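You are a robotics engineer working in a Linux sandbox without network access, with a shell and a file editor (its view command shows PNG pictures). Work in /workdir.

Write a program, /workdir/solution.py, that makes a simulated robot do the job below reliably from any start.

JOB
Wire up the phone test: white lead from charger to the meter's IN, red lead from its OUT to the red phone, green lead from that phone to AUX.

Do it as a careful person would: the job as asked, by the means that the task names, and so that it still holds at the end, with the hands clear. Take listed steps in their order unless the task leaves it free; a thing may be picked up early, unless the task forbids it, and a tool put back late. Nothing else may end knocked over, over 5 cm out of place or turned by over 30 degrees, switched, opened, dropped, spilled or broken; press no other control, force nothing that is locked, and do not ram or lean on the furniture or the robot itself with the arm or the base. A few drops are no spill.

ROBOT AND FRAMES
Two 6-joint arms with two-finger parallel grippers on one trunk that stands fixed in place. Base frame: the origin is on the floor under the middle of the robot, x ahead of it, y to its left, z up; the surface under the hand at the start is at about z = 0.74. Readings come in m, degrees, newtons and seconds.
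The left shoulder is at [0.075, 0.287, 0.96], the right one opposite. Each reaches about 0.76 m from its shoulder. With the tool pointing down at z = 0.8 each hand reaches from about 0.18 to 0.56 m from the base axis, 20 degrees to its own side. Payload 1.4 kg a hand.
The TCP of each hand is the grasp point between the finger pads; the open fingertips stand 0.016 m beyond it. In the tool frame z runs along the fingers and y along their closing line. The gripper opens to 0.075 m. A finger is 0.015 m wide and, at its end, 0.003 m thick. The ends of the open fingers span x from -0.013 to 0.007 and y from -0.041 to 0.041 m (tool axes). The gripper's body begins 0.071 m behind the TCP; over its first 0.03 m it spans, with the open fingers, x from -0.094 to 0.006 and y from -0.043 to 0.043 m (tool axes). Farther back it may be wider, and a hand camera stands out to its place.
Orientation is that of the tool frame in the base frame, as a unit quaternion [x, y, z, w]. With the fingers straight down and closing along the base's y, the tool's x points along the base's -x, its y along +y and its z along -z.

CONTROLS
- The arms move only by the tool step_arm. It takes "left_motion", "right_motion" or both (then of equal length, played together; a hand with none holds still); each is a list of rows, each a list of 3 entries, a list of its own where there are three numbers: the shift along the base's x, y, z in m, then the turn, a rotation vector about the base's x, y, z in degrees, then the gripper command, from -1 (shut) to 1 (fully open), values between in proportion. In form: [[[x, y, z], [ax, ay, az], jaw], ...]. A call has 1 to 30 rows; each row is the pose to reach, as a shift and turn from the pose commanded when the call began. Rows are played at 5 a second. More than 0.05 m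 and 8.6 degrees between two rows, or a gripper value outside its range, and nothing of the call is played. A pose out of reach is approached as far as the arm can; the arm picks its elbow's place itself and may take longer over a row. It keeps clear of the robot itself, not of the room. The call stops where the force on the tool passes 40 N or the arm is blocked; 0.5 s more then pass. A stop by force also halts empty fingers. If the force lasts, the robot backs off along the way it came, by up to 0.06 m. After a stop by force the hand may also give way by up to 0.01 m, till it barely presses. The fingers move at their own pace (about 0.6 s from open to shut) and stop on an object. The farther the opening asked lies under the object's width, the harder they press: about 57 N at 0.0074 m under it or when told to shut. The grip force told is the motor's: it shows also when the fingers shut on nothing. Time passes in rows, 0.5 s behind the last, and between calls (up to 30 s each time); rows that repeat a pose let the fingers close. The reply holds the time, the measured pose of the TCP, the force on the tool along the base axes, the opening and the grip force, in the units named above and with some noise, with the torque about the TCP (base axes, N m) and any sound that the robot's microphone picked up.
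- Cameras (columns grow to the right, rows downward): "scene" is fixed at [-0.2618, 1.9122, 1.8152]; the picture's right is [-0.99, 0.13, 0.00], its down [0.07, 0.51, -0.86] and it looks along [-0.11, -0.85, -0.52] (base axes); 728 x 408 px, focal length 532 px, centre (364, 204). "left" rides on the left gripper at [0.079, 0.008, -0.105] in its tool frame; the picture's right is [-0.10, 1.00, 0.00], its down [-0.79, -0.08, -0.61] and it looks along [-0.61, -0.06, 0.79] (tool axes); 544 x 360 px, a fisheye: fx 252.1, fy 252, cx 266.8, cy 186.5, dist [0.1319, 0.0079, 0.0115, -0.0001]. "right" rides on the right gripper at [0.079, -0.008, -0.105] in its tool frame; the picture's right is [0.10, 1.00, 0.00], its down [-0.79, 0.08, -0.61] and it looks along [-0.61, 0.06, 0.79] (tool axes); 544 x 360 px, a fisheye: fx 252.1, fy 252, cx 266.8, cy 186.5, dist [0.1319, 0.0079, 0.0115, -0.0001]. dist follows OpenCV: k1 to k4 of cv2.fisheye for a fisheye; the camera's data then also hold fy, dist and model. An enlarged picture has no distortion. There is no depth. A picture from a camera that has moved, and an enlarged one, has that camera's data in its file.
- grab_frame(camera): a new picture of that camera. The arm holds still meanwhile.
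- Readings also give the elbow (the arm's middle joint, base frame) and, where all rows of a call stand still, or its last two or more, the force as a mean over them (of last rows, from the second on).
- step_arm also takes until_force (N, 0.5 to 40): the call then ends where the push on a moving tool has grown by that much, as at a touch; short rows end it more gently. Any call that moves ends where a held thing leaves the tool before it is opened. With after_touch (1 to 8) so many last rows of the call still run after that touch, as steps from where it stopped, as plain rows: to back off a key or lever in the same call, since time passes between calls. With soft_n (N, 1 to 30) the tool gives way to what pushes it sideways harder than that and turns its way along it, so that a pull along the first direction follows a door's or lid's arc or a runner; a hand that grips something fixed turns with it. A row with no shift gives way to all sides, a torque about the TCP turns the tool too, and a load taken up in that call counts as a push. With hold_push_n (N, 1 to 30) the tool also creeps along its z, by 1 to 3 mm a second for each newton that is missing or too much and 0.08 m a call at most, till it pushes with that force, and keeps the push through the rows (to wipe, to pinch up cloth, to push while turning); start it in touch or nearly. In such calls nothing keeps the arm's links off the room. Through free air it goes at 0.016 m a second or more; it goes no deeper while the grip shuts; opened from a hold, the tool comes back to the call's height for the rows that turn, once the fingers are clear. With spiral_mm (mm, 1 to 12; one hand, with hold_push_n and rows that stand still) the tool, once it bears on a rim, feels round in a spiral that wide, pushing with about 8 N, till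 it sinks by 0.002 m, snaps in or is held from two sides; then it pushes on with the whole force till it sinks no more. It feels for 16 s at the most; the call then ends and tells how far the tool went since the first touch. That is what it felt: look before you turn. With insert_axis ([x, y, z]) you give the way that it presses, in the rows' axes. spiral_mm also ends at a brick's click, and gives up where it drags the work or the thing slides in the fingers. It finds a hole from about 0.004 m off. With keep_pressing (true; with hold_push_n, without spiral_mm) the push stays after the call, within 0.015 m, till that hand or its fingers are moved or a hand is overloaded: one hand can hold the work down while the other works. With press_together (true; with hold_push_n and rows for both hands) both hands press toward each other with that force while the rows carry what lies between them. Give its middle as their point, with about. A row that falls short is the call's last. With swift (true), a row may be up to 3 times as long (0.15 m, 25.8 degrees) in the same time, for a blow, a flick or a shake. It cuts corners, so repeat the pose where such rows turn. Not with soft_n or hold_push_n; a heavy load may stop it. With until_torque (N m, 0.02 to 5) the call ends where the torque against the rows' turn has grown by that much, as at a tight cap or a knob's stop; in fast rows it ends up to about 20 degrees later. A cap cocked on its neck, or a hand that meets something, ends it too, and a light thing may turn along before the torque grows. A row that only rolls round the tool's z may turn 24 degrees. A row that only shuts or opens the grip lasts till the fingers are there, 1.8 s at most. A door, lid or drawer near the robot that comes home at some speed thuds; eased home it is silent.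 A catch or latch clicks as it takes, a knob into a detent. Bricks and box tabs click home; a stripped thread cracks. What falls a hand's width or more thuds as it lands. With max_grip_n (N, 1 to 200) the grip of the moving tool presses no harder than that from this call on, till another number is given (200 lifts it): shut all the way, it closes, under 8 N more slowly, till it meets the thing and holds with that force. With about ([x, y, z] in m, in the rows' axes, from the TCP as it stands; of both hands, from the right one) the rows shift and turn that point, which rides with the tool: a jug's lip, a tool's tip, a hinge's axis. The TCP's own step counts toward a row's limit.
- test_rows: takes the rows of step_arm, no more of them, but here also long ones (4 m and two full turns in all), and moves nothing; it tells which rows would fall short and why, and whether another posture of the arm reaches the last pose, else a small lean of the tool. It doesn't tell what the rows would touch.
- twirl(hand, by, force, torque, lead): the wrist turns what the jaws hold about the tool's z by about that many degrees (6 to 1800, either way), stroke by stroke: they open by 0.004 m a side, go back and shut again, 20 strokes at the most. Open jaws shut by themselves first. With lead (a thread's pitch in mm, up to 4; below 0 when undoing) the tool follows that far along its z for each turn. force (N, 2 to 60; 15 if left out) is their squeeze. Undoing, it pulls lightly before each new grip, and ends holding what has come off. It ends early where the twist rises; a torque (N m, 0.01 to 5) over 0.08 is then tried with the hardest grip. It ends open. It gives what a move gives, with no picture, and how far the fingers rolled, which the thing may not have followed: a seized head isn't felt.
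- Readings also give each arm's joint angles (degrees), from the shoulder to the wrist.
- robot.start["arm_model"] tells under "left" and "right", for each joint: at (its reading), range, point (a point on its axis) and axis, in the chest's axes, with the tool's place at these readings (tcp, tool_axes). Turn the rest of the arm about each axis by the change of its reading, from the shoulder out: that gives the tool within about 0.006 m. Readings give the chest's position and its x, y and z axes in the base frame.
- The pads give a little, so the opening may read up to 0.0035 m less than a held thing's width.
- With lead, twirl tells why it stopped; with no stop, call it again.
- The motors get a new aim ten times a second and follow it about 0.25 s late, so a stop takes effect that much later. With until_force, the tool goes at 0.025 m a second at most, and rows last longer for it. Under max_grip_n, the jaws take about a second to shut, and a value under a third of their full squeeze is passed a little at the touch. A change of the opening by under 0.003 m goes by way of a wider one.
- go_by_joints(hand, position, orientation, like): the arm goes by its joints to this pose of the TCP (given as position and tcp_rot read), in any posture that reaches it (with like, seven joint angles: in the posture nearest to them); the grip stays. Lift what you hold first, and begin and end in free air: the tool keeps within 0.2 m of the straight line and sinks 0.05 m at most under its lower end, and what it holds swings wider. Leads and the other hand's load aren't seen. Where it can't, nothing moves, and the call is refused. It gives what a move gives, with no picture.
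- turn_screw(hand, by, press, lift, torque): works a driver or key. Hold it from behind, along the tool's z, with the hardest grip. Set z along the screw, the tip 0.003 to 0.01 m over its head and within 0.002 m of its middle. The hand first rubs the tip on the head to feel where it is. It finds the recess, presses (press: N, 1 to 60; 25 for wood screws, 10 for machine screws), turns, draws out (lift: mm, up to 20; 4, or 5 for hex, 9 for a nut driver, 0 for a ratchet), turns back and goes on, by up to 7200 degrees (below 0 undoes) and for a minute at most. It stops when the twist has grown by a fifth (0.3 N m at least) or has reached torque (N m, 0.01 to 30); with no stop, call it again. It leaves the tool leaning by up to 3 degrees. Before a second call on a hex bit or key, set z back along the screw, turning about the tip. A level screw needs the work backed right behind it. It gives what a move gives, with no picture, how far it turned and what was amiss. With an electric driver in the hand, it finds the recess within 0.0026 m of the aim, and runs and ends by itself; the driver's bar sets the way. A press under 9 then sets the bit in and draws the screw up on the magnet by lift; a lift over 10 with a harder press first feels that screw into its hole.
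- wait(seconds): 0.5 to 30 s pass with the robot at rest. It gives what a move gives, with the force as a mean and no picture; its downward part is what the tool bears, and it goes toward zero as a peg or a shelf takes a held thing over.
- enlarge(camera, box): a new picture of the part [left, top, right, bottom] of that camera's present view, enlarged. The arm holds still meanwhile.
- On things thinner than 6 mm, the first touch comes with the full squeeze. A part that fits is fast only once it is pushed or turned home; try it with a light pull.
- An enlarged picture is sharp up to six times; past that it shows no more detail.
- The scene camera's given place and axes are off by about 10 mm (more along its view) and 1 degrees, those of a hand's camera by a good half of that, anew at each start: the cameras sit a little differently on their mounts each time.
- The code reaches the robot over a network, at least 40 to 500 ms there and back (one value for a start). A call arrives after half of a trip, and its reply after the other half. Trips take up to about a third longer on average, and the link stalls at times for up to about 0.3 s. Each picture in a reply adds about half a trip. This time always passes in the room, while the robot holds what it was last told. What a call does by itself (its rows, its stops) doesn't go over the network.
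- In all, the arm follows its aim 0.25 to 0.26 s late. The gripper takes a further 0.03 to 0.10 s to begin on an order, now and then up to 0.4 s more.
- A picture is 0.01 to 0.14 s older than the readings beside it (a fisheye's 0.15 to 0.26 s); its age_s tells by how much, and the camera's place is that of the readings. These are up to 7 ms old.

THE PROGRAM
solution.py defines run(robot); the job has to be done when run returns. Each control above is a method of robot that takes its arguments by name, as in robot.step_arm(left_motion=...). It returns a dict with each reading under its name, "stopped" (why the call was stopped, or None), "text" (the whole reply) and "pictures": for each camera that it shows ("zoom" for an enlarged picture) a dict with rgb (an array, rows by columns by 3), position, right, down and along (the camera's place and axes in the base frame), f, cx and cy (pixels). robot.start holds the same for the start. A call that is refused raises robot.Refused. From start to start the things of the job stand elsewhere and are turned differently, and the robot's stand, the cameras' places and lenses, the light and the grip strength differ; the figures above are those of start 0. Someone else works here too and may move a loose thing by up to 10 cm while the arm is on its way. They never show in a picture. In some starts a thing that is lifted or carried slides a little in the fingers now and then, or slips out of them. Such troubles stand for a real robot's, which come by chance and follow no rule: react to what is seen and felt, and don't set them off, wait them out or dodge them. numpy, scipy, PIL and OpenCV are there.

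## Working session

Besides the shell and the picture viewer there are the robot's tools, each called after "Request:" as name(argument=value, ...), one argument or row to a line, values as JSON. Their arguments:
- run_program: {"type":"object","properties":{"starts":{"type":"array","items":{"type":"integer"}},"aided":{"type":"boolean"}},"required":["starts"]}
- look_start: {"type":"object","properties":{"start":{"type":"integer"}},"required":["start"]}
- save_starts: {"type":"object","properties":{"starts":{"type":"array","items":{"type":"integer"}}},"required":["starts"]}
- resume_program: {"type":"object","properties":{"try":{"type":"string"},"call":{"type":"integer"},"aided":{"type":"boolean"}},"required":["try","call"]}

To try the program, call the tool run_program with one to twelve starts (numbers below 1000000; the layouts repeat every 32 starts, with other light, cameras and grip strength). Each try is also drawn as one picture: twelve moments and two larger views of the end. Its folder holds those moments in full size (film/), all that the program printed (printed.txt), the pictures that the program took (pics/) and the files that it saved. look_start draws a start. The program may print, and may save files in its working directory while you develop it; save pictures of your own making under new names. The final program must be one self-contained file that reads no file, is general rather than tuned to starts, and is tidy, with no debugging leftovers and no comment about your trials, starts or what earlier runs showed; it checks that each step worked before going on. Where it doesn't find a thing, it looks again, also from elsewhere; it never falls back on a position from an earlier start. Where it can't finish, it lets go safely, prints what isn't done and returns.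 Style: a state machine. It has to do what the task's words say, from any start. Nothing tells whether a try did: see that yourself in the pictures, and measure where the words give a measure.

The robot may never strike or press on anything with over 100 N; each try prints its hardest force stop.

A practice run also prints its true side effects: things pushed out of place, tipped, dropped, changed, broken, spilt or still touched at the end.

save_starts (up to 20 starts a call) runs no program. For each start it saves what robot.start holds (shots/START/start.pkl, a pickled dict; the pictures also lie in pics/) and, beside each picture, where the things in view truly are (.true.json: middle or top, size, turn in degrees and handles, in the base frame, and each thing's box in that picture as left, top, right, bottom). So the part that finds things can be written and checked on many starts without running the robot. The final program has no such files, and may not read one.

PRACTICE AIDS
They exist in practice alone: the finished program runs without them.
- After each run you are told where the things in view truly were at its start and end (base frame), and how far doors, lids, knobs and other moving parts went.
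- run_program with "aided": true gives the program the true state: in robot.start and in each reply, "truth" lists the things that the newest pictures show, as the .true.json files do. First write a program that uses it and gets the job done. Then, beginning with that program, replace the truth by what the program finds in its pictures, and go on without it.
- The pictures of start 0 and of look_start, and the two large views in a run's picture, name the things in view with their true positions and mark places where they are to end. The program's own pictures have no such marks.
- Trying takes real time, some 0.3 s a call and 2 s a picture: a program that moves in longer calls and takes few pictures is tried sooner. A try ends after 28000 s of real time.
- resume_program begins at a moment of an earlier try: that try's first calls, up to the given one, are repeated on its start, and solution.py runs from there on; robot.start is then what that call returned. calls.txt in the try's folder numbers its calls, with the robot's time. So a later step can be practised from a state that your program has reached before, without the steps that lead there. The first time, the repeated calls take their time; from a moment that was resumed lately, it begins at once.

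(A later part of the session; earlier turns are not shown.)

```bash
cd /workdir && ls && wc -l src/*.py && cat src/g_job.py
```

```text
ba0.py
ba1.pkl
ba1.py
ba2.pkl
ba2.py
ba3.pkl
ba3.py
ba4.pkl
ba4.py
ba5.pkl
ba5.py
ba6.pkl
ba6.py
ba7.pkl
ba7.py
build.sh
cal_fit.py
dev.py
dev_rec.py
ft.py
gen_models.py
harvest.py
hys.py
hys2.py
kin.py
lay.py
lf.sh
lg.sh
lib0.py
m1.py
mont.py
pics
pk.py
pp.py
q.py
replay.py
runs
sc.py
scales.pkl
scales_set.py
shots
solution.py
src
src_old1
src_old2
start0
survey.pkl
t1.py
t2.py
t_held.py
t_ly.py
t_mask.py
t_seat.py
t_survey.py
t_w.py
tools.py
view
x_cal.py
x_deck.py
x_hys.py
x_ins.py
x_look.py
x_probe.py
x_q.py
x_run.py
x_side.py
  121 src/a_geom.py
  183 src/b_fit.py
   56 src/c_print.py
  172 src/d_things.py
  187 src/e_hand.py
  217 src/f_see.py
  564 src/g_job.py
 1500 total


# ---------------------------------------------------------------- ways to take hold

CARRY_Z = TABLE_Z + 0.07


class Grip:
    """A way to hold a lead: the tool's pose in the plug's frame, with the fingers' heels on the bench."""

    def __init__(self, spot, tilt, width, slack, plugs_in=False):
        self.spot, self.width, self.opening, self.plugs_in = spot, width, width + slack * MM, plugs_in
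        self.on_cord = width == CORD_WIDTH
        self.squeeze = CORD_WIDTH - 1.8 * MM if self.on_cord else 0
        toe = max(0, -11 * MM * np.sin(tilt * DEG))
        self.tool = spot @ shift(-6 * MM, 0, toe) @ stance((0, 0, 0), 0, tilt * DEG) @ pose(-HEEL)

    def has_room(self, view, plug):
        """Whether the bench is bare where the fingers come down and close."""
        near, far = self.width / 2 + 2 * MM, self.opening / 2 + 4 * MM
        litter = [view.littered(plug @ self.spot, (-9 * MM, 7 * MM), across, view.fields) for across in ((near, far), (-far, -near))]
        return max(litter) < 6

    def fits(self, width):
        return width < CORD_WIDTH + MM if self.on_cord else -2.5 * MM < width - self.width < 0


def body_spot(shape):
    return shift(10 * MM - shape.length, 0, -shape.height / 2)


def plugging_grips(shape):
    """Grips on a plug's body that lean back far enough to plug it in."""
    return [Grip(body_spot(shape), tilt, shape.width, slack, True) for slack in (15, 9) for tilt in (33, 40, 29)]


def moving_grips(shape):
    """Grips on a plug's body that only serve to lay it elsewhere."""
    return [Grip(body_spot(shape) @ turn(yaw), tilt, shape.width, slack)
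            for slack in (15, 9) for yaw in (0, np.pi) for tilt in (27, 15, 2, -10)]


def cord_grips(shape, cord):
    """Grips on the cord behind a plug that cannot be reached itself."""
    return [Grip(place @ shift(z=-shape.height / 2) @ turn(yaw), tilt, CORD_WIDTH, 13)
            for tilts in ((15, 2, -10), (25, 35)) for place in cord for yaw in (0, np.pi) for tilt in tilts]


# ---------------------------------------------------------------- the state machine

ROUNDS, LAYING_ROUNDS, LAYING_MOVES, INSPECTIONS = 10, 4, 16, 4
VIEWS = ((0.30, 0, 0.96, 10), (0.36, -0.06, 0.93, 14), (0.29, 0.1, 0.93, 0), (0.29, -0.18, 0.93, 2),
         (0.38, 0.06, 0.92, 14), (0.31, 0.24, 0.95, 8))
PUSHES = (5, 9, 13, 16, 19, 22, 25, 28, 31)
AIM_OFFSETS = np.array([(0, 0, 0), (0, 0, 0), (0, 0, 0.9), (0, 0, -0.9), (0, 0.9, 0), (0, -0.9, 0)]) * MM


class Job:
    """Each state is a method that does one step, checks it, and returns the next state.

    First every plug that lies awkwardly is moved to its berth; then the plugs are put in, in the order of LINKS."""

    def __init__(self, robot):
        self.robot, self.bench = robot, Bench()
        self.hands = [Hand(robot, side) for side in ("left", "right")]
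        self.hand = self.hands[1]
        self.link = self.plug = self.grip = self.held = self.view = None
        self.last_seen, self.delays, self.untidy = {}, {}, []
        self.rounds = self.pushes = self.moves = self.inspections = 0
        self.stirred, self.by_cord = True, False

    def run(self):
        state = self.calibrate
        while state is not None:
            log(state.__name__.upper())
            try:
                state = state()
            except (Setback, self.robot.Refused) as setback:
                log("SETBACK", setback)
                state = self.recover

    # ------------------------------------------------------------ states: finding things

    def calibrate(self):
        """Find where each camera truly sits on its hand."""
        for hand in self.hands:
            self.use(hand)
            for x, y in ((0.31, 0.17), (0.29, 0.08), (0.33, 0.26)):
                hand.go(stance((x, hand.sign * y, 0.89)), rest=3)
                if find_mount(hand):
                    break
            log(" mount", pv(inverse(hand.told_mount) @ hand.mount))
        return self.survey

    def survey(self):
        """Go along the bench till all devices are found; known ones tie each view to the others."""
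        devices, sightings = self.bench.devices, []
        for z, y in [(0.91, y) for y in (-0.17, 0.01, 0.19, -0.35, 0.37)] + [(0.89, y) for y in np.arange(-0.45, 0.5, 0.09)]:
            hand = self.use(self.nearer_hand(y))
            hand.go(stance((0.35, y, z), 0, 35 * DEG), rest=3)
            wide = hand.look((0.51, y, SOCKET_Z), 0.6)
            known = [name for name in self.bench.nearest(y)[:1] if abs(devices[name][1, 3] - y) < 0.19]
            for name in known + [name for name in LOOKS if name not in devices]:
                log(" device", name)
                seen = find_device(hand, wide, LOOKS[name])
                if seen is not None:
                    hand.anchor(seen, devices.setdefault(name, upright(hand.camera @ seen, SOCKET_Z)))
                    wide.place = hand.camera
                    sightings.append((hand, hand.place, hand.read))
            if len(devices) == len(LOOKS):
                frame = level_match(*zip(*((place[:3, 3], read[:3, 3]) for _, place, read in sightings)))
                devices.update({name: frame @ place for name, place in devices.items()})
                for hand, place, read in sightings:
                    hand.error = inverse(read) @ frame @ place
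                log(" devices", *[pv(devices[name])[:4] for name in LOOKS], pv(frame)[:4])
                return self.choose
        print("Not found:", ", ".join(name for name in LOOKS if name not in devices))
        return self.finish

    def choose(self):
        """Take up the next plug to lay ready or, when all lie ready, the first connection that is still open."""
        if self.stirred and not self.untidy:
            self.untidy, self.stirred = LINKS[::-1], False
        if self.moves >= LAYING_MOVES:
            self.untidy = []
        waiting = self.untidy or [link for link in LINKS if link not in self.bench.plugged]
        if not waiting:
            return self.inspect
        self.link, self.rounds, self.by_cord = waiting[0], 0, False
        self.use(self.socket_hand)
        log("LAY" if self.untidy else "LINK", LINKS.index(self.link), self.link.name)
        return self.seek

    def seek(self):
        """Look for the plug on the bench, first round where it should be, then farther off."""
        hand, link = self.hand, self.link
        self.rounds += 1
        if self.untidy and self.rounds > LAYING_ROUNDS:
            self.untidy.remove(link)
            return self.choose
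        if self.rounds > ROUNDS:
            return self.finish
        twins = link.shape is link.partner.shape and link.partner not in self.bench.plugged
        middle = self.last_seen.get(link, self.bench.berth(link))[1, 3] - 0.04 * link.side * twins
        for x, aside, z, tilt in VIEWS:
            view = stance((x, np.clip(middle + aside, -0.45, 0.45), z), 0, tilt * DEG)
            if view[1, 3] * hand.sign < -0.2 or not hand.reaches(view):
                continue
            hand.go(view, rest=3, opening=FULL_OPENING)
            for name in self.bench.nearest(view[1, 3])[:2]:
                if track_device(hand, LOOKS[name], self.bench.devices[name], 0.03, self.hidden) is not None:
                    break
            self.view = TopView(hand, hand.look(carry(hand.camera, (0, 0, 1)), 0.7), (0.4, view[1, 3]), 0.23, self.bench.bodies())
            plugs = (confirm_plug(hand, link, guess) for guess in self.view.plugs(link))
            found = list(islice((plug for plug in plugs if plug is not None), 1 + twins))
            if len(found) > (twins and self.rounds < 3):
                self.plug = self.last_seen[link] = max(found, key=lambda plug: plug[1, 3] * link.side)
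                self.view.erase(carry(self.plug, link.shape.body))
                log(" FOUND", LINKS.index(link), pv(self.plug)[[0, 1, 3]], pv(inverse(self.socket) @ self.plug)[:2])
                return self.review if self.untidy else self.plan
        self.use(self.other_hand)
        return self.seek

    # ------------------------------------------------------------ states: deciding

    def review(self):
        """Leave a plug that lies ready. Move one that does not, but let others go first while they are in its way."""
        link, shape, delay = self.link, self.link.shape, self.delays.get(self.link, 0)
        aside = (inverse(self.socket) @ self.plug)[1, 3]
        half = shape.width / 2 + 10 * MM
        bare = self.view.littered(self.plug, (-shape.length - 5 * MM, shape.reach), (-half, half), link.other_colours) < 10
        ready = link.berth[0] < aside < link.berth[2] and bare and self.first_grip(plugging_grips(shape), to_come=link.earlier)
        if ready or delay > 2:
            log(" ready", delay)
            self.untidy.remove(link)
            return self.choose
        taken = self.view.littered(self.bench.berth(link), (-0.1, 0.015), (-0.025, 0.025), link.other_colours) > 40
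        crossing = (aside - link.berth[1]) * link.side > 0.045 and link.partner in self.untidy
        grips = [] if self.by_cord else plugging_grips(shape) + moving_grips(shape)
        if self.by_cord or delay > 1:
            grips += cord_grips(shape, self.cord())
        self.grip = self.first_grip(grips) or (self.first_grip(grips, careful=False) if delay > 1 else None)
        log(" review", delay, "bare", bare, "taken", taken, "crossing", crossing, "grip", self.grip is not None)
        if self.grip is not None and not (taken and delay < 1) and not (crossing and delay < 2):
            return self.approach
        if delay > 1 and self.rounds < 2:
            self.use(self.other_hand)
            return self.seek
        self.delays[link] = delay + 1
        self.untidy = self.untidy[1:] + [link]
        return self.choose

    def plan(self):
        """Choose a grip to plug in with; failing that, one with which to move the plug to its berth."""
        shape = self.link.shape
        grips = [] if self.by_cord else plugging_grips(shape) * (self.hand is self.socket_hand) + moving_grips(shape)
        grips += cord_grips(shape, self.cord())
        self.grip = self.first_grip(grips) or self.first_grip(grips, careful=False)
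        if self.grip is not None:
            return self.approach
        self.by_cord = False
        self.use(self.other_hand)
        return self.seek

    # ------------------------------------------------------------ states: picking up and laying down

    def approach(self):
        """Come down on the plug in stages, and see at each where it lies."""
        hand, grip = self.hand, self.grip
        log(" grip", grip.plugs_in, grip.opening * 1e3, pv(grip.spot)[[0, 1, 3]], pv(grip.tool)[4])
        self.by_cord = False
        hand.go(*(shift(z=z) @ self.plug @ grip.tool for z in (0.1, 0.07)), opening=grip.opening + 0.025, rest=3)
        if not self.spot_plug(0.02):
            return self.withdraw
        hand.go(*(shift(z=z) @ self.plug @ grip.tool for z in (0.06, 0.015)), opening=grip.opening, step=0.012, rest=3)
        if not self.spot_plug(0.008) and not grip.on_cord:
            return self.withdraw
        return self.descend

    def descend(self):
        """Lower the fingers till they rest on the bench."""
        hand, goal = self.hand, self.plug @ self.grip.tool
        for _ in range(24):
            miss = difference(hand.place, goal)
            aside, height = np.linalg.norm(miss[:2]), -miss[2]
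            step = 0.6 * miss
            step[2] = -np.clip(0.4 * height, 0.8 * MM, 3 * MM) if aside < 1.5 * MM or height < 7 * MM or height > 13 * MM else 0
            hand.nudge(step, rest=2)
            log("  down", difference(goal, hand.place)[:3] * 1e3, hand.force)
            if hand.force[2] > (5.5 if height < 6 * MM else 9) or height < -4 * MM:
                break
        log(" TABLE", self.link.shape.name, difference(goal, hand.place)[:3] * 1e3, hand.force)
        if hand.place[2, 3] - goal[2, 3] > 4.5 * MM:
            self.by_cord = not self.grip.on_cord
            return self.withdraw
        return self.grasp

    def grasp(self):
        """Shut the fingers, and draw what they hold clear of the devices."""
        hand, grip = self.hand, self.grip
        hand.grip(grip.squeeze)
        log(" width", hand.width * 1e3)
        if not grip.fits(hand.width):
            self.by_cord = hand.width > CORD_WIDTH and not grip.on_cord
            hand.grip(grip.opening)
            return self.withdraw
        self.held, self.pushes = inverse(grip.tool), 0
        plugging = grip.plugs_in and not self.untidy
        back = np.clip(self.plug[0, 3] + 0.045 - self.bench.front(self.plug[1, 3]), 0, 0.15)
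        back = min(back, max(0, hand.camera[0, 3] - DECK_X - 0.04))
        steps = ((0, 0, 0.01), (-back, 0, 0.014), (-back, 0, CARRY_Z - TABLE_Z if plugging else self.lift))
        hand.go(*(pose(step) @ hand.place for step in steps), step=0.012)
        return self.measure if plugging else self.lay_down

    def lay_down(self):
        """Lay the plug on a bare spot as near its berth as may be, pointing at the devices."""
        hand, link, berth = self.hand, self.link, self.bench.berth(self.link)
        spots = [berth @ shift(x, y) for x in np.arange(-0.03, 0.065, 0.015) for y in np.arange(-0.15, 0.155, 0.01)]

        def cost(spot):
            aside = (inverse(self.socket) @ spot)[1, 3]
            litter = self.view.littered(spot, (-0.04, 0.015), (-0.024, 0.024), link.other_colours)
            outside = not link.berth[0] + 0.012 < aside < link.berth[2] - 0.012
            return np.linalg.norm(spot[:2, 3] - berth[:2, 3]) + min(litter * 0.5 * MM, 0.05) + 0.1 * outside

        place = upright(hand.place @ self.held, berth[2, 3])
        for spot, part in product(sorted(spots, key=cost), (1,) if self.grip.on_cord else (0, 0.35, 0.7, 1)):
            goal = shift(z=3 * MM) @ spot @ turn(part * angles(inverse(spot) @ place)[0]) @ inverse(self.held)
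            above = pose((0.012 * (not self.grip.on_cord), 0, self.lift)) @ goal
            if self.bench.clear(carry(goal, hand_points(self.grip.opening)), 7 * MM) and hand.reaches(above, goal):
                hand.go(above, step=0.015, rest=1)
                place = upright(goal @ self.held, berth[2, 3])
                break
        log(" lay", pv(place)[[0, 1, 3]], pv(inverse(self.socket) @ place)[:2])
        hand.go(shift(z=3 * MM) @ place @ inverse(self.held), step=0.006)
        self.last_seen[link] = place
        self.let_go(self.grip.opening)
        self.rise()
        if not self.untidy:
            self.use(self.socket_hand)
            return self.seek
        self.moves += 1
        self.untidy, self.delays, self.stirred = self.untidy[1:] + [link], {}, True
        return self.choose

    # ------------------------------------------------------------ states: plugging in

    def measure(self):
        """Bring the plug before its socket and see, against the bare bench, how it sits in the fingers."""
        hand = self.hand
        for aside in (0, -0.025, 0.025):
            place = self.socket @ shift(-0.1, aside, CARRY_Z - SOCKET_Z) @ turn(pitch=22 * DEG)
            hand.go(place @ inverse(self.held), step=0.02, rest=3)
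            self.check_hold()
            fit = fit_held_plug(hand, self.link, self.held)
            slid = to_vector(self.grip.tool @ fit.place)
            log(" held", fit.share, fit.count, pv(self.grip.tool @ fit.place), hand.width * 1e3)
            if fit.share > 0.8 and fit.count > 18:
                self.held = fit.place
                seated = carry(self.socket @ inverse(self.held), hand_points(hand.width))
                return self.align if self.bench.clear(seated, 0) and abs(slid[4]) < 10 * DEG else self.lay_down
        return self.lay_down

    def align(self):
        """Bring the plug's tip to the socket along the camera's line of sight, where depth errors do no harm."""
        hand = self.hand
        for depth, radius in ((-0.045, 0.025), (-0.016, 0.008)):
            hand.go(self.poised(depth), step=0.015, rest=3)
            self.sight(radius)
        for depth, tolerance in ((-7 * MM, 1.5 * MM), (-3 * MM, 0.8 * MM)):
            for _ in range(3):
                self.creep(depth, tolerance)
                self.sight(3 * MM)
                log(" aligned", np.array(self.miss()) * 1e3, pv(self.tip))
                if self.miss()[1] < tolerance + 0.7 * MM:
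                    break
        self.check_hold()
        self.creep(1.0 * MM, 0.8 * MM)
        log(" touch", pv(self.tip), hand.force)
        return self.push

    def push(self):
        """Push harder and harder till the plug snaps home; if it does not, draw it back for another try."""
        hand, axis = self.hand, self.socket[:3, 0]
        base, start = hand.aim, hand.read[:3, 3]

        def press(force):
            lead = np.clip((hand.read[:3, 3] - start) @ axis, 0, 0.03)
            spring = hand.spring((self.socket @ self.tip)[:3, 3], axis * force)
            hand.drive([moved(pose(axis * lead) @ base, spring)], step=0.004)
            log("  press", force, lead * 1e3, pv(self.tip), hand.force, hand.heard)

        hand.heard = ""
        for force in PUSHES:
            press(force)
            if "snap" in hand.heard:
                break
            if force > 15:
                self.sight(8 * MM)
                log(" under", force, pv(self.tip))
                if self.tip[0, 3] < 1.5 * MM:
                    break
        for eased in (force / 2, 0, -3, 0):
            press(eased)
        self.sight(8 * MM)
        self.check_hold()
        log(" PUSHED", LINKS.index(self.link), force, hand.heard, pv(self.tip), self.link.shape.reach * 1e3)
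        if "snap" in hand.heard and self.tip[0, 3] > self.link.shape.reach - 6 * MM:
            return self.release
        for force in (-4, -8, -12, -16):
            if self.tip[0, 3] > -3 * MM:
                press(force)
        hand.go(self.poised(-0.04), step=0.008)
        self.pushes += 1
        return self.measure if self.pushes < len(AIM_OFFSETS) else self.lay_down

    def release(self):
        """Let go of the seated plug and draw the fingers off it."""
        self.bench.plugged.append(self.link)
        self.let_go(self.link.shape.width + 9 * MM)
        self.hand.go(pose((-0.008, 0, 0.02)) @ self.hand.place, step=0.008, rest=0)
        self.rise()
        return self.choose

    def inspect(self):
        """Look at every socket once more; a plug that has come loose or out is done again."""
        self.inspections += 1
        if self.inspections > INSPECTIONS:
            return self.finish
        for self.link in LINKS:
            hand, name, errors = self.use(self.socket_hand), self.link.device, []
            for aside in (-0.015, 0.025):
                hand.go(stance(carry(self.socket, (-0.09, aside, 0.085)), 0, 24 * DEG), rest=3, opening=FULL_OPENING)
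                self.sight(0.025)
                picture = self.sight(4 * MM)
                errors.append(seat_error(hand, picture, self.link, self.socket))
                if errors[-1] is not None and errors[-1] < 3 * MM:
                    break
            else:
                log(" OUT", self.link.name, errors)
                self.bench.plugged.remove(self.link)
                return self.choose if errors == [None, None] else self.regrip
        return self.finish

    def regrip(self):
        """Take hold of a plug that hangs loose in its socket."""
        hand, shape = self.hand, self.link.shape
        self.grip = Grip(body_spot(shape), 33, shape.width, 10, True)
        goal = self.socket @ shift(-2 * MM) @ self.grip.tool
        for z in (0.05, 0.018):
            hand.go(shift(z=z) @ goal, step=0.012, rest=3, opening=self.grip.opening)
            self.sight(0.015)
        for _ in range(12):
            miss = difference(hand.place, goal)
            if np.linalg.norm(miss[:3]) < 1.5 * MM:
                break
            miss[2] = max(miss[2], -6 * MM)
            hand.nudge(0.6 * miss)
        hand.grip(0)
        self.held, self.pushes, self.rounds = inverse(self.grip.tool), 0, 0
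        self.check_hold()
        return self.push

    # ------------------------------------------------------------ states: getting out of the way

    def withdraw(self):
        self.rise()
        return self.seek

    def recover(self):
        """After a setback: put down what the fingers hold, rise, and begin the step anew."""
        hand = self.hand
        moves = [lambda: hand.go(pose((-0.012, 0, 0.006)) @ hand.place, step=0.006)]
        if self.held is not None and hand.width > CORD_WIDTH:
            moves.append(lambda: hand.go(pose((min(hand.place[0, 3], 0.38), hand.place[1, 3], TABLE_Z + 0.022), hand.place[:3, :3]), step=0.01))
        for move in moves + [lambda: self.let_go(max(hand.opening, 0.025)), self.rise]:
            try:
                move()
            except (Setback, self.robot.Refused):
                pass
        if self.link is None:
            self.rounds += 1
            return self.calibrate if self.rounds < 3 else self.finish
        return self.choose if self.link in self.bench.plugged else self.seek

    def finish(self):
        for hand in self.hands:
            try:
                self.park(hand)
            except (Setback, self.robot.Refused):
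                print(f"The {hand.side} hand could not be parked.")
        undone = [link.name for link in LINKS if link not in self.bench.plugged]
        print("Not done: " + "; ".join(undone) if undone else "All three leads are plugged in.")

    # ------------------------------------------------------------ helpers

    @property
    def socket(self):
        return self.bench.socket(self.link)

    @property
    def tip(self):
        """The held plug's tip in the socket's frame."""
        return inverse(self.socket) @ self.hand.place @ self.held @ shift(self.link.shape.reach)

    @property
    def lift(self):
        """How high a lead is raised to move it over the bench."""
        return 0.012 if self.grip.on_cord else CARRY_Z - TABLE_Z if self.bench.plugged else 0.03

    @property
    def socket_hand(self):
        return self.nearer_hand(self.socket[1, 3])

    @property
    def other_hand(self):
        return self.hands[self.hand is self.hands[0]]

    def nearer_hand(self, y):
        return self.hands[int(y < 0)]

    def use(self, hand):
        """Make way for a hand by parking the other."""
        if hand is not self.hand:
            self.park(self.hand)
            self.hand = hand
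        return hand

    def park(self, hand):
        above = shift(z=max(0, 0.9 - hand.place[2, 3])) @ hand.place
        hand.go(above, stance((0.30, hand.sign * 0.38, 1.0), 0, 15 * DEG), step=0.04, rest=1)

    def rise(self):
        hand = self.hand
        hand.go(shift(z=max(0, 0.87 - hand.place[2, 3])) @ hand.place, step=0.02, rest=0)

    def let_go(self, opening):
        self.held = None
        self.hand.grip(opening)

    def check_hold(self):
        if not self.grip.fits(self.hand.width):
            raise Setback("the plug has left the fingers")

    def cord(self):
        """Poses along the plug's cord in the plug's frame; only near ones if a tug could reach the lead's seated end."""
        places = [inverse(self.plug) @ place for place in self.view.cord(self.link, self.plug)]
        dbg("top", self.view, [self.plug @ place for place in places], self.plug)
        return places[:14] if self.link.partner in self.bench.plugged else places

    def first_grip(self, grips, careful=True, to_come=()):
        """The first grip that the arm can take without touching anything; a careful one also needs a bare bench."""
        for grip in grips:
            goal = self.plug @ grip.tool
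            if ((not careful or grip.has_room(self.view, self.plug))
                    and self.bench.clear(carry(goal, hand_points(grip.opening)), 7 * MM, to_come)
                    and self.hand.reaches(shift(z=0.1) @ goal, goal)):
                return grip
        return None

    def spot_plug(self, radius):
        """See the lying plug again from close by, and anchor the hand on it."""
        hand, link = self.hand, self.link
        middle = carry(self.plug, (-link.shape.length / 2, 0, 0))
        picture = hand.look(middle, (radius + 0.022) / np.linalg.norm(middle - hand.camera[:3, 3]))
        fit = fit_lying_plug(hand, picture, link, self.plug, radius, (0, -5, 5))
        if fit.share < 0.65 or fit.count < 20:
            return False
        log("  spot", pv(inverse(self.plug) @ fit.place)[:4])
        known = pose(self.plug[:3, 3], fit.place[:3, :3])
        hand.anchor(inverse(picture.place) @ fit.place, known)
        self.plug = upright(known, known[2, 3])
        return True

    def hidden(self, points):
        """Which points of the camera's frame lie behind the fingers, the held plug or a seated one."""
        hand, camera = self.hand, inverse(self.hand.camera)
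        plugs = [(link.shape, camera @ self.bench.socket(link)) for link in self.bench.plugged]
        if self.held is not None:
            plugs.append((self.link.shape, inverse(hand.mount) @ self.held))
        return np.any([hand.hides(points)] + [covers(part, place, points, 0.005) for shape, place in plugs
                                              for part in (shape.body, shape.sleeve, shape.cord)], axis=0)

    def sight(self, radius):
        """Anchor the hand on the device that it is working at; gives the picture."""
        name = self.link.device
        for widened in (radius, radius + 0.02):
            picture = track_device(self.hand, LOOKS[name], self.bench.devices[name], widened, self.hidden)
            if picture is not None:
                return picture
        raise Setback(f"the {name} is not where it was")

    def poised(self, depth):
        """The tool's pose with the plug square to the socket and its tip on the line of sight to it."""
        tip = self.held @ shift(self.link.shape.reach)
        camera = (inverse(tip) @ self.hand.mount)[:3, 3]
        return self.socket @ pose(camera * depth / camera[0] + AIM_OFFSETS[self.pushes % len(AIM_OFFSETS)]) @ inverse(tip)

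    def miss(self):
        """How deep the tip is, and how far off the line of sight."""
        depth = self.tip[0, 3]
        wanted = inverse(self.socket) @ self.poised(depth) @ self.held @ shift(self.link.shape.reach)
        return depth, np.linalg.norm(wanted[:3, 3] - self.tip[:3, 3])

    def creep(self, goal, tolerance):
        """Work the tip forward to a depth in steps small enough for the joints' friction, or till it is held up."""
        depths = []
        for _ in range(16):
            depth, off = self.miss()
            left = goal - depth
            if left < 1 * MM and off < tolerance:
                return
            step = 0.6 * difference(self.hand.place, self.poised(min(depth, goal + 1.5 * MM)))
            if left >= 1 * MM and off < tolerance + 0.4 * max(0, -depth - 2.5 * MM):
                depths.append(depth)
                if goal > 0 and len(depths) > 3 and depth - depths[-4] < 0.5 * MM:
                    return
                step += difference(self.poised(depth), self.poised(depth + np.clip(0.4 * left, 1 * MM, 3 * MM)))
            self.hand.nudge(step)
            log("   creep", np.array(self.miss()) * 1e3, pv(self.tip), self.hand.force)


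def run(robot):
    Job(robot).run()
```

```bash
cd /workdir && cat src/a_geom.py src/d_things.py src/e_hand.py; cat x_look.py; cat dev_rec.py; cat build.sh lg.sh lf.sh
```

```text
import copy
from itertools import islice, product

import cv2
import numpy as np
from scipy.optimize import least_squares
from scipy.spatial.transform import Rotation

MM = 1e-3
DEG = np.pi / 180


# ---------------------------------------------------------------- rigid poses

def pose(position=(0, 0, 0), rotation=None):
    """A 4 x 4 pose from a position and a rotation matrix."""
    out = np.eye(4)
    out[:3, 3] = position
    if rotation is not None:
        out[:3, :3] = rotation
    return out


def shift(x=0.0, y=0.0, z=0.0):
    return pose((x, y, z))


def turn(yaw=0.0, pitch=0.0, roll=0.0):
    """A turn in radians; a positive pitch dips the x axis."""
    return pose(rotation=Rotation.from_euler("ZYX", [yaw, pitch, roll]).as_matrix())


def from_vector(vector):
    return pose(vector[:3], Rotation.from_rotvec(vector[3:]).as_matrix())


def to_vector(place):
    return np.r_[place[:3, 3], Rotation.from_matrix(place[:3, :3]).as_rotvec()]


def inverse(place):
    return pose(-place[:3, :3].T @ place[:3, 3], place[:3, :3].T)


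def carry(place, points):
    return np.asarray(points, float) @ place[:3, :3].T + place[:3, 3]


def angles(place):
    """Yaw, pitch and roll of a pose."""
    return Rotation.from_matrix(place[:3, :3]).as_euler("ZYX")


def unit(vectors):
    return vectors / np.maximum(np.linalg.norm(vectors, axis=-1, keepdims=True), 1e-12)


def spread(length, angle):
    """One value for each of the three shifts, another for each of the three turns."""
    return np.repeat([length, angle], 3)


def upright(place, height):
    """A pose set level, at a given height."""
    return pose((*place[:2, 3], height)) @ turn(angles(place)[0])


def level_match(points, targets):
    """The level turn and shift that best bring points onto their targets."""
    points, targets = np.array(points) * (1, 1, 0), np.array(targets) * (1, 1, 0)
    before, after = ((cloud - cloud.mean(axis=0)) @ (1, 1j, 0) for cloud in (points, targets))
    return pose(targets.mean(axis=0)) @ turn(np.angle(np.vdot(before, after))) @ pose(-points.mean(axis=0))


# ---------------------------------------------------------------- pictures

class Picture:
    """One picture, its lens, and the camera's pose in the base frame."""

    def __init__(self, data):
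        self.rgb = np.asarray(data["rgb"], np.float32)
        self.height, self.width = self.rgb.shape[:2]
        self.focal = np.array([data["f"], data.get("fy", data["f"])])
        self.centre = np.array([data["cx"], data["cy"]]) - 0.5
        self.dist = data["dist"] if data.get("model") == "fisheye" else None
        axes = np.array([data["right"], data["down"], data["along"]]).T
        self.told = pose(data["position"], Rotation.from_matrix(axes).as_matrix())
        self.place = self.told

    def pixels(self, points):
        """Pixels of points given in the camera's frame."""
        points = np.asarray(points, float)
        if self.dist is None:
            return points[..., :2] / np.maximum(points[..., 2:], 1e-3) * self.focal + self.centre
        radius = np.maximum(np.linalg.norm(points[..., :2], axis=-1, keepdims=True), 1e-9)
        angle = np.arctan2(radius, points[..., 2:])
        bent = angle * np.polyval([*self.dist[::-1], 1], angle ** 2)
        return points[..., :2] * bent / radius * self.focal + self.centre

    def rays(self, pixels):
        """Unit rays, in the camera's frame, through pixels of an enlarged picture."""
        flat = (np.asarray(pixels, float) - self.centre) / self.focal
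        return unit(np.concatenate([flat, np.ones_like(flat[..., :1])], axis=-1))

    def blueness(self):
        """The picture in greys that tell white from the bench's brown, whether lit or in shade."""
        out = copy.copy(self)
        out.rgb = np.dstack([np.log(self.rgb + 8) @ np.float32([-135, 0, 165])] * 3)
        return out

    def holds(self, pixels, margin=2):
        return np.all((pixels > margin) & (pixels < [self.width - 1 - margin, self.height - 1 - margin]), axis=-1)


def sample(image, pixels):
    """Interpolated values at a two-dimensional array of pixels."""
    return cv2.remap(image, pixels.astype(np.float32), None, cv2.INTER_LINEAR, borderMode=cv2.BORDER_REPLICATE)


def blur(image, sigma):
    return cv2.GaussianBlur(image, (0, 0), sigma)


# ---------------------------------------------------------------- the things of the job

TABLE_Z = 0.74
SOCKET_Z = TABLE_Z + 40 * MM
DECK_X, DECK_Z, SHOULDER_X = 0.158, 0.845, 0.11
RED, GREEN, WHITE = (1.0, -0.5, -0.5), (-0.5, 1.0, -0.5), (0.1, 0.3, 0.6)
YELLOW, DARK, STEEL, ANY = (0.6, 0.3, -0.9), (-0.4, -0.4, -0.2), (0.0, 0.6, 0.4), (0.0, 0.0, 0.0)


def stroke(corners, colour=BRIGHT, closed=True):
    """Edge points along corners given in millimetres."""
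    return Edges.along(np.asarray(corners, float) * MM, 0.9 * MM, colour, closed=closed)


def letters(text):
    shapes = [np.array([pair.split(",") for pair in shape.split()], float) / 10 for shape in text.split("/")]
    return [stroke(np.insert(shape, 0, 0, axis=1)) for shape in shapes]


def slot(y, width, height, colour=BRIGHT, turning=1):
    """The border of a rectangle on a face; the colour lies outside it, or inside with turning -1."""
    return stroke([(0, y + a * width / 2, b * height / 2) for a, b in ((1, 1), (-1, 1), (-1, -1), (1, -1))][::turning], colour)


def oval(y, z, across, up, colour=BRIGHT, turning=1):
    around = np.linspace(0, 2 * np.pi * turning, 24 if across < 10 else 60, endpoint=False)
    return stroke(np.c_[0 * around, y + across * np.cos(around), z + up * np.sin(around)], colour)


class Look:
    """A bolted-down device: x runs into its face, y to the left, z up, from its first socket."""

    def __init__(self, scale, low, high, colour, marks):
        self.low, self.high = np.array(low) * MM * scale, np.array(high) * MM * scale
        self.corners = block(low, high, 2.0) * scale
        self.colour, self.marks = colour, Edges.join(marks)
        self.marks.points *= scale
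        self.middle = np.array([0, (self.low[1] + self.high[1]) / 2, 0])

    def fine(self, place):
        return self.marks

    def coarse(self, place):
        if self.colour is None:
            return self.marks
        return Edges.join([self.marks, silhouette(self.corners, place, 0.003, self.colour)])


LOOKS = {
    "charger": Look(1.045, (0, -35.3, -36), (95, 35.3, 34), WHITE, letters(CHARGER_PRINT) + [slot(0, 12.8, 5.5)]),
    "meter": Look(1.048, (0, -73, -36), (82, 21, 34), YELLOW,
                  letters(METER_PRINT) + [slot(0, 9.2, 3.4), slot(-51.9, 12.8, 5.4)]),
    "phone": Look(1.034, (0, -44, -36), (150, 37, 8), None, [
        slot(0, 9.1, 3.4), slot(0, 10.7, 5.0, STEEL, -1), oval(-28, 0, 2.1, 2.1), oval(-28, 0, 2.9, 2.9, STEEL, -1),
        stroke([(0.3, 24, -3.6), (0.3, -32, -3.6)], RED, False), stroke([(2.7, -31, 4.4), (2.7, 23, 4.4)], RED, False),
        stroke([(10, 30.9, 4.4), (87, 30.9, 4.4)], RED, False), stroke([(87, -38.6, 4.4), (10, -38.6, 4.4)], RED, False),
        stroke([(58.3, 12.4, 5), (36.6, 10.9, 5), (39.3, -27.8, 5), (61, -26.3, 5)]),
        stroke([(30.3, -32, -38.3), (30.3, 20, -38.3)], BRIGHT, False)]),
    "speaker": Look(1.052, (0, -92, -36), (66, 23, 43), DARK, letters(SPEAKER_PRINT) + [
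        oval(0, 0, 2.05, 2.05), oval(0, 0, 2.9, 2.9, turning=-1), oval(-56.2, 2.6, 26.7, 28.8),
        oval(-56.2, 2.6, 28.6, 30.7, turning=-1), stroke([(0, -57, -35.9), (0, 19, -35.9)], BRIGHT, False)]),
}


class Shape:
    """A plug: x runs along it to its tip, from the middle of its body's front."""

    def __init__(self, name, size, body, metal, sleeve):
        self.name, self.body, self.metal, self.sleeve = name, body, metal, sleeve
        self.length, self.width, self.height = np.array(size) * MM
        self.reach = metal[:, 0].max()
        self.cord = lathe((sleeve[:, 0].min() / MM, 2), (sleeve[:, 0].min() / MM - 30, 2))

    def outline(self, place, colour, with_metal=False):
        solids, parts = [self.body, self.sleeve] + [self.metal] * with_metal, []
        for solid in solids:
            edges = silhouette(solid, place, 0.003, colour, 0.5 if solid is self.sleeve else 1.0)
            points = carry(place, edges.points)
            covered = [covers(other, place, points, 0.003) for other in solids + [self.cord] if other is not solid]
            parts.append(edges.only(~np.any(covered, axis=0)))
        return Edges.join(parts)


WIDE = Shape("wide plug", (28, 16, 9), block((-28, -8, -4.5), (0, 8, 4.5), 2.0),
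             wedge((0, 12, 4.6), (7.1, 12, 4.6), (9.1, 10.7, 1.5)), lathe((-28, 3.35), (-37, 2.55)))
SMALL = Shape("small plug", (25.7, 12.4, 7.9), block((-25.7, -6.2, -3.95), (0, 6.2, 3.95), 2.0),
              wedge((0, 8.3, 2.4), (4.6, 8.3, 2.4), (6.5, 7, 1)), lathe((-25.7, 3.35), (-35.9, 2.45)))
JACK = Shape("jack plug", (25.6, 8.8, 8.8), lathe((0, 4.1), (-0.3, 4.38), (-25.3, 4.38), (-25.6, 4.1)),
             lathe((0, 1.75), (11.8, 1.75), (13.3, 1.1), (14, 0.2)), lathe((-25.6, 3.3), (-34.7, 2.55)))
CORD_WIDTH = 4 * MM


class Link:
    """A plug and its socket, at an offset along its device. Beside that socket's y lies the plug's berth on the bench:
    the least, best and greatest y from where it can be picked up without touching what is plugged in before it."""

    def __init__(self, lead, colour, shape, device, offset, berth, socket):
        self.colour, self.shape, self.device = colour, shape, device
        self.offset, self.berth = offset * MM, np.array(berth) * MM
        self.name = f"the {lead} lead's {shape.name} in {socket}"

    @property
    def earlier(self):
        return LINKS[:LINKS.index(self)]

    @property
    def partner(self):
        return LINKS[LINKS.index(self) ^ 1]

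    @property
    def side(self):
        """1 for the left end of a lead, -1 for its right end."""
        return -1 if self.partner in self.earlier else 1

    @property
    def other_colours(self):
        return {WHITE, RED, GREEN} - {self.colour}

    def renderings(self, picture, with_metal=False):
        """The forms of a picture in which the plug may show best, each with the plug's outline in it."""
        yield picture, lambda place: self.shape.outline(place, self.colour)
        if self.colour == WHITE:
            yield picture.blueness(), lambda place: self.shape.outline(place, self.colour, with_metal)


LINKS = [Link("white", WHITE, WIDE, "charger", 0, (-60, 0, 60), "the charger"),
         Link("white", WHITE, SMALL, "meter", 0, (-30, 10, 65), "the meter's IN"),
         Link("red", RED, WIDE, "meter", -54.4, (-75, -20, 10), "the meter's OUT"),
         Link("red", RED, SMALL, "phone", 0, (-35, 5, 55), "the red phone"),
         Link("green", GREEN, JACK, "phone", -28.95, (-85, -35, -12), "the red phone"),
         Link("green", GREEN, JACK, "speaker", 0, (-90, -20, 50), "AUX")]


class Bench:
    """The devices as far as they are found, and the plugs that sit in them."""

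    def __init__(self):
        self.devices, self.plugged = {}, []

    def socket(self, link):
        return self.devices[link.device] @ shift(y=link.offset)

    def berth(self, link):
        """Where a plug best lies before it is plugged in."""
        return self.socket(link) @ shift(-0.08, link.berth[1], TABLE_Z + link.shape.height / 2 - SOCKET_Z)

    def front(self, y):
        """The x of the row of faces at a given y."""
        places = sorted((place[1, 3], place[0, 3]) for place in self.devices.values())
        return np.interp(y, *zip(*places))

    def nearest(self, y):
        """The names of the devices, by their distance from a given y."""
        return sorted(self.devices, key=lambda name: abs(carry(self.devices[name], LOOKS[name].middle)[1] - y))

    def bodies(self):
        """Corners of the convex things that stand over the bench."""
        return ([carry(place, LOOKS[name].corners) for name, place in self.devices.items()]
                + [carry(self.socket(link), part) for link in self.plugged for part in (link.shape.body, link.shape.sleeve)])

    def clear(self, points, margin, to_come=()):
        """Whether points keep off the devices, the plugs in them with their hanging cords, and the robot's own body."""
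        boxes = [(place, LOOKS[name].low, LOOKS[name].high) for name, place in self.devices.items()]
        boxes += [(self.socket(link), np.array([-95, -6, -40]) * MM, np.array([0, 6, 4]) * MM) for link in [*self.plugged, *to_come]]
        boxes += [(np.eye(4), -np.ones(3), np.array(high)) for high in ((DECK_X, 1, DECK_Z), (SHOULDER_X, 1, 1))]
        for place, low, high in boxes:
            local = carry(inverse(place), points)
            if np.all((local > low - margin) & (local < high + margin), axis=1).any():
                return False
        return True


# ---------------------------------------------------------------- the hands

JOINTS = [0, 1, 3, 4, 5, 6]
JOINT_STIFFNESS = np.array([338.0, 250.0, 250.0, 13.0, 15.0, 13.0])
FULL_OPENING = 0.075
FINGERS_DOWN = pose(rotation=np.diag([-1.0, 1.0, -1.0]))
HEEL = np.array([7.0, 0.0, 16.0]) * MM
FINGER_TIP = ((16, -3.9, 7, 2.7), (14, -5.6, 7, 3.2), (-9, -25.5, 6.5, 7.4))
FINGER_ROOT = ((-9, -25.5, 6.5, 7.4), (-40, -63, 6.5, 22), (-62, -90, 6.5, 28))
PALM = block((-94, -48, -90), (6.5, 48, -60))
CAMERA_CASE = block((58, -30, -147), (118, 30, -87), 29)


class Setback(Exception):
    """A step did not go as it should."""


def finger(side, opening, sections):
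    """Corners of a piece of a finger, from (z, front x, back x, thickness) in the tool's frame."""
    return np.array([(x, side * (opening / MM / 2 + y), z) for z, front, back, thickness in sections
                     for x, y in ((front, 0), (back - 0.5, 0), (back, thickness), ((front + back) / 2, thickness))]) * MM


def gripper(opening):
    """The convex pieces of the gripper."""
    return [finger(side, opening, part) for side in (-1, 1) for part in (FINGER_TIP, FINGER_ROOT)] + [PALM]


def hand_points(opening):
    """Points all over the gripper and its camera, in the tool's frame."""
    parts = np.linspace(0, 0.5, 6)[:, None, None, None]
    clouds = [(piece + parts * (piece[:, None] - piece)).reshape(-1, 3) for piece in gripper(opening)]
    return np.concatenate(clouds + [CAMERA_CASE])


def stance(position, yaw=0.0, tilt=0.0):
    """A tool pose with the fingers tilted forward from straight down."""
    return pose(position) @ turn(yaw, -tilt) @ FINGERS_DOWN


def between(start, end, part):
    swing = Rotation.from_matrix(end[:3, :3] @ start[:3, :3].T).as_rotvec()
    return pose(start[:3, 3] + part * (end[:3, 3] - start[:3, 3]),
                Rotation.from_rotvec(part * swing).as_matrix() @ start[:3, :3])


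def difference(start, end):
    """Shift and rotation vector, in the base's axes, that lead from one pose to another."""
    return np.r_[end[:3, 3] - start[:3, 3], Rotation.from_matrix(end[:3, :3] @ start[:3, :3].T).as_rotvec()]


def moved(place, step):
    """A pose after a shift and a turn about its own origin, in the base's axes."""
    return pose(place[:3, 3] + step[:3], Rotation.from_rotvec(step[3:]).as_matrix() @ place[:3, :3])


class Arm:
    """The kinematics of one arm."""

    def __init__(self, start, side):
        model = start["arm_model"][side]
        chest = pose(start["chest position"], np.array(start["chest axes"]).T)
        self.at = np.radians(model["at"])[JOINTS]
        self.limits = np.radians(model["range"])[JOINTS]
        self.points = carry(chest, model["point"])[JOINTS]
        self.axes = unit(np.array(model["axis"])[JOINTS] @ chest[:3, :3].T)
        self.tool = chest @ pose(model["tcp"], Rotation.from_matrix(np.array(model["tool_axes"]).T).as_matrix())

    def forward(self, joints):
        """The tool's pose and the Jacobian."""
        chain, points, axes = np.eye(4), [], []
        for point, axis, angle in zip(self.points, self.axes, joints - self.at):
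            points.append(carry(chain, point))
            axes.append(chain[:3, :3] @ axis)
            chain = chain @ pose(point, Rotation.from_rotvec(axis * angle).as_matrix()) @ pose(-point)
        tool = chain @ self.tool
        return tool, np.c_[np.cross(axes, tool[:3, 3] - np.array(points)), axes].T

    def solve(self, goal, joints):
        """Joint angles for a pose, near the given ones; None if it is out of reach."""
        for _ in range(30):
            tool, jacobian = self.forward(joints)
            miss = difference(tool, goal)
            if np.abs(miss).max() < 1e-4:
                inside = (joints > self.limits[:, 0] + 2 * DEG) & (joints < self.limits[:, 1] - 2 * DEG)
                return joints if inside.all() else None
            step = np.linalg.solve(jacobian.T @ jacobian + 1e-4 * np.eye(6), jacobian.T @ miss)
            joints = joints + step / max(1.0, np.abs(step).max() / 0.4)
        return None


class Hand:
    """One arm with its gripper and camera. Poses are true ones: the readings with their known error taken out."""

    def __init__(self, robot, side):
        self.robot, self.side, self.arm = robot, side, Arm(robot.start, side)
        self.sign = 1 if side == "left" else -1
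        self.heard = ""
        self.note(robot.start)
        self.aim, self.opening = self.read, FULL_OPENING
        self.lens = Picture(robot.start["pictures"][side])
        self.mount = self.told_mount = inverse(self.read) @ self.lens.told
        self.error = np.eye(4)

    def note(self, reply):
        self.read = pose(reply[self.side + "_position"], Rotation.from_quat(reply[self.side + "_tcp_rot"]).as_matrix())
        self.joints = np.radians(reply[self.side + "_joint angles"])[JOINTS]
        self.width = reply[self.side + "_width"]
        self.force = np.array(reply.get(self.side + "_mean force", reply[self.side + "_ft_force"]))
        self.heard += str(reply.get("heard", ""))

    @property
    def place(self):
        return self.read @ self.error

    @property
    def camera(self):
        return self.place @ self.mount

    def reaches(self, *goals):
        """Whether the arm can go through these poses."""
        joints = self.joints
        for goal in goals:
            joints = self.arm.solve(goal @ inverse(self.error), joints)
            if joints is None:
                return False
        return True

    def drive(self, aims, step=0.03, rest=2, opening=None):
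        """Lead the motors' aim through poses, by rows no longer than step."""
        self.opening = self.opening if opening is None else opening
        path = [self.aim]
        for aim in aims:
            start, change = path[-1], difference(path[-1], aim)
            count = int(max(np.linalg.norm(change[:3]) / step, np.linalg.norm(change[3:]) / (7 * DEG))) + 1
            path += [between(start, aim, (k + 1) / count) for k in range(count)]
        path = path[1:] + path[-1:] * rest
        for first in range(0, len(path), 30):
            changes = [difference(self.aim, aim) for aim in path[first:first + 30]]
            rows = [[change[:3].tolist(), np.degrees(change[3:]).tolist(), 2 * self.opening / FULL_OPENING - 1]
                    for change in changes]
            reply = self.robot.step_arm(**{self.side + "_motion": rows})
            self.note(reply)
            if reply["stopped"] or "out of reach" in reply["text"]:
                self.aim = self.read
                raise Setback(reply["stopped"] or "a pose is out of reach")
            self.aim = path[first + len(rows) - 1]

    def go(self, *goals, **options):
        """Move through poses by what the readings lack of them, which also takes up the joints' sag."""
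        self.aim = self.read
        self.drive([goal @ inverse(self.error) for goal in goals], **options)

    def nudge(self, step, rest=1):
        """Move the motors' aim on by a shift and a turn in the base's axes."""
        self.drive([moved(self.aim, step)], rest=rest)

    def grip(self, opening):
        self.drive([], rest=4, opening=opening)

    def spring(self, point, force):
        """The change of aim with which the soft joints press at a point with a force, and the tool does not turn."""
        tool, jacobian = self.arm.forward(self.joints)
        wrench = np.r_[force, np.cross(point - self.place[:3, 3], force)]
        return difference(tool, self.arm.forward(self.joints + jacobian.T @ wrench / JOINT_STIFFNESS)[0])

    def anchor(self, seen, known):
        """Correct the readings so that a thing seen from the camera lies at its known pose."""
        self.error = inverse(self.read) @ known @ inverse(seen) @ inverse(self.mount)

    def look(self, point, radius):
        """An enlarged picture round a point of the base frame; radius is an angle."""
        middle = self.lens.pixels(carry(inverse(self.camera), point))
        half = np.clip(radius * self.lens.focal[0], 45, 170)
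        middle = np.clip(middle, half, [self.lens.width - half, self.lens.height - half])
        reply = self.robot.enlarge(camera=self.side, box=[int(v) for v in (*(middle - half), *(middle + half))])
        self.heard += str(reply.get("heard", ""))
        picture = Picture(reply["pictures"]["zoom"])
        self.read = picture.told @ inverse(self.told_mount)
        picture.place = self.camera
        return picture

    def hides(self, points, margin=0.006):
        """Which points of the camera's frame lie behind the fingers or the gripper's body."""
        return np.any([covers(piece, inverse(self.mount), points, margin) for piece in gripper(self.width)], axis=0)


_review = Job.review
def review(self):
    self.delays[self.link] = 0
    self.approach = None
    self.cord()
    n = len(self.untidy); link = self.link
    _review(self)
    self.untidy = [l for l in self.untidy if l is not link]
    if self.grip is not None: log(' would', self.grip.plugs_in, self.grip.opening * 1e3, pv(self.grip.tool)[4])
    self.grip = None
    return self.choose if self.untidy else None
Job.review = review
Job.plan = lambda self: None


import pickle as _pk
class _Rec:
    def __init__(s, r):
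        s.r, s.start, s.Refused, s.f, s.n = r, r.start, r.Refused, open('rec.pkl', 'wb'), 0
        _pk.dump(('start', {}, r.start), s.f)
    def __getattr__(s, name):
        def call(**kw):
            s.n += 1
            try:
                out = getattr(s.r, name)(**kw)
            except s.Refused as e:
                _pk.dump((name, kw, 'REFUSED ' + str(e)), s.f); s.f.flush(); raise
            lean = dict(out)
            if out.get('pictures'): lean['pictures'] = {k: {a: b for a, b in v.items() if a != 'rgb'} for k, v in out['pictures'].items()}
            _pk.dump((name, kw, lean), s.f); s.f.flush()
            return out
        return call
_run = run
_R = None
def run(robot):
    global _R
    _R = _Rec(robot)
    _run(_R)
_logf = None
def log(*a):
    global _logf
    if _logf is None: _logf = open('log.txt', 'w')
    with np.printoptions(precision=1, suppress=True, linewidth=200):
        print(_R.n if _R else '', *[round(x, 2) if isinstance(x, float) else x for x in a], file=_logf, flush=True)
def pv(T):
    return np.r_[T[:3, 3] * 1e3, np.degrees(angles(T))]
def dbg(name, picture, outline, place, hidden=None):
    pass
#!/bin/bash
cd /workdir; cat src/[a-g]_*.py "$@" dev_rec.py > solution.py
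#!/bin/bash
# lg.sh run [from to]: brief log
awk -v a=${2:-0} -v b=${3:-99999} '$1>=a && $1<=b' runs/$1/log.txt | grep -vE '^[0-9]+   |^[0-9]+ [A-Z_]+$|aligned' | sed -E 's/ +/ /g; s/\[ /[/g; s/ \]/]/g' | cut -c1-150
#!/bin/bash
awk -v a=${2:-0} -v b=${3:-99999} '$1>=a && $1<=b' runs/$1/log.txt | sed -E 's/ +/ /g; s/\[ /[/g; s/ \]/]/g' | cut -c1-170
```

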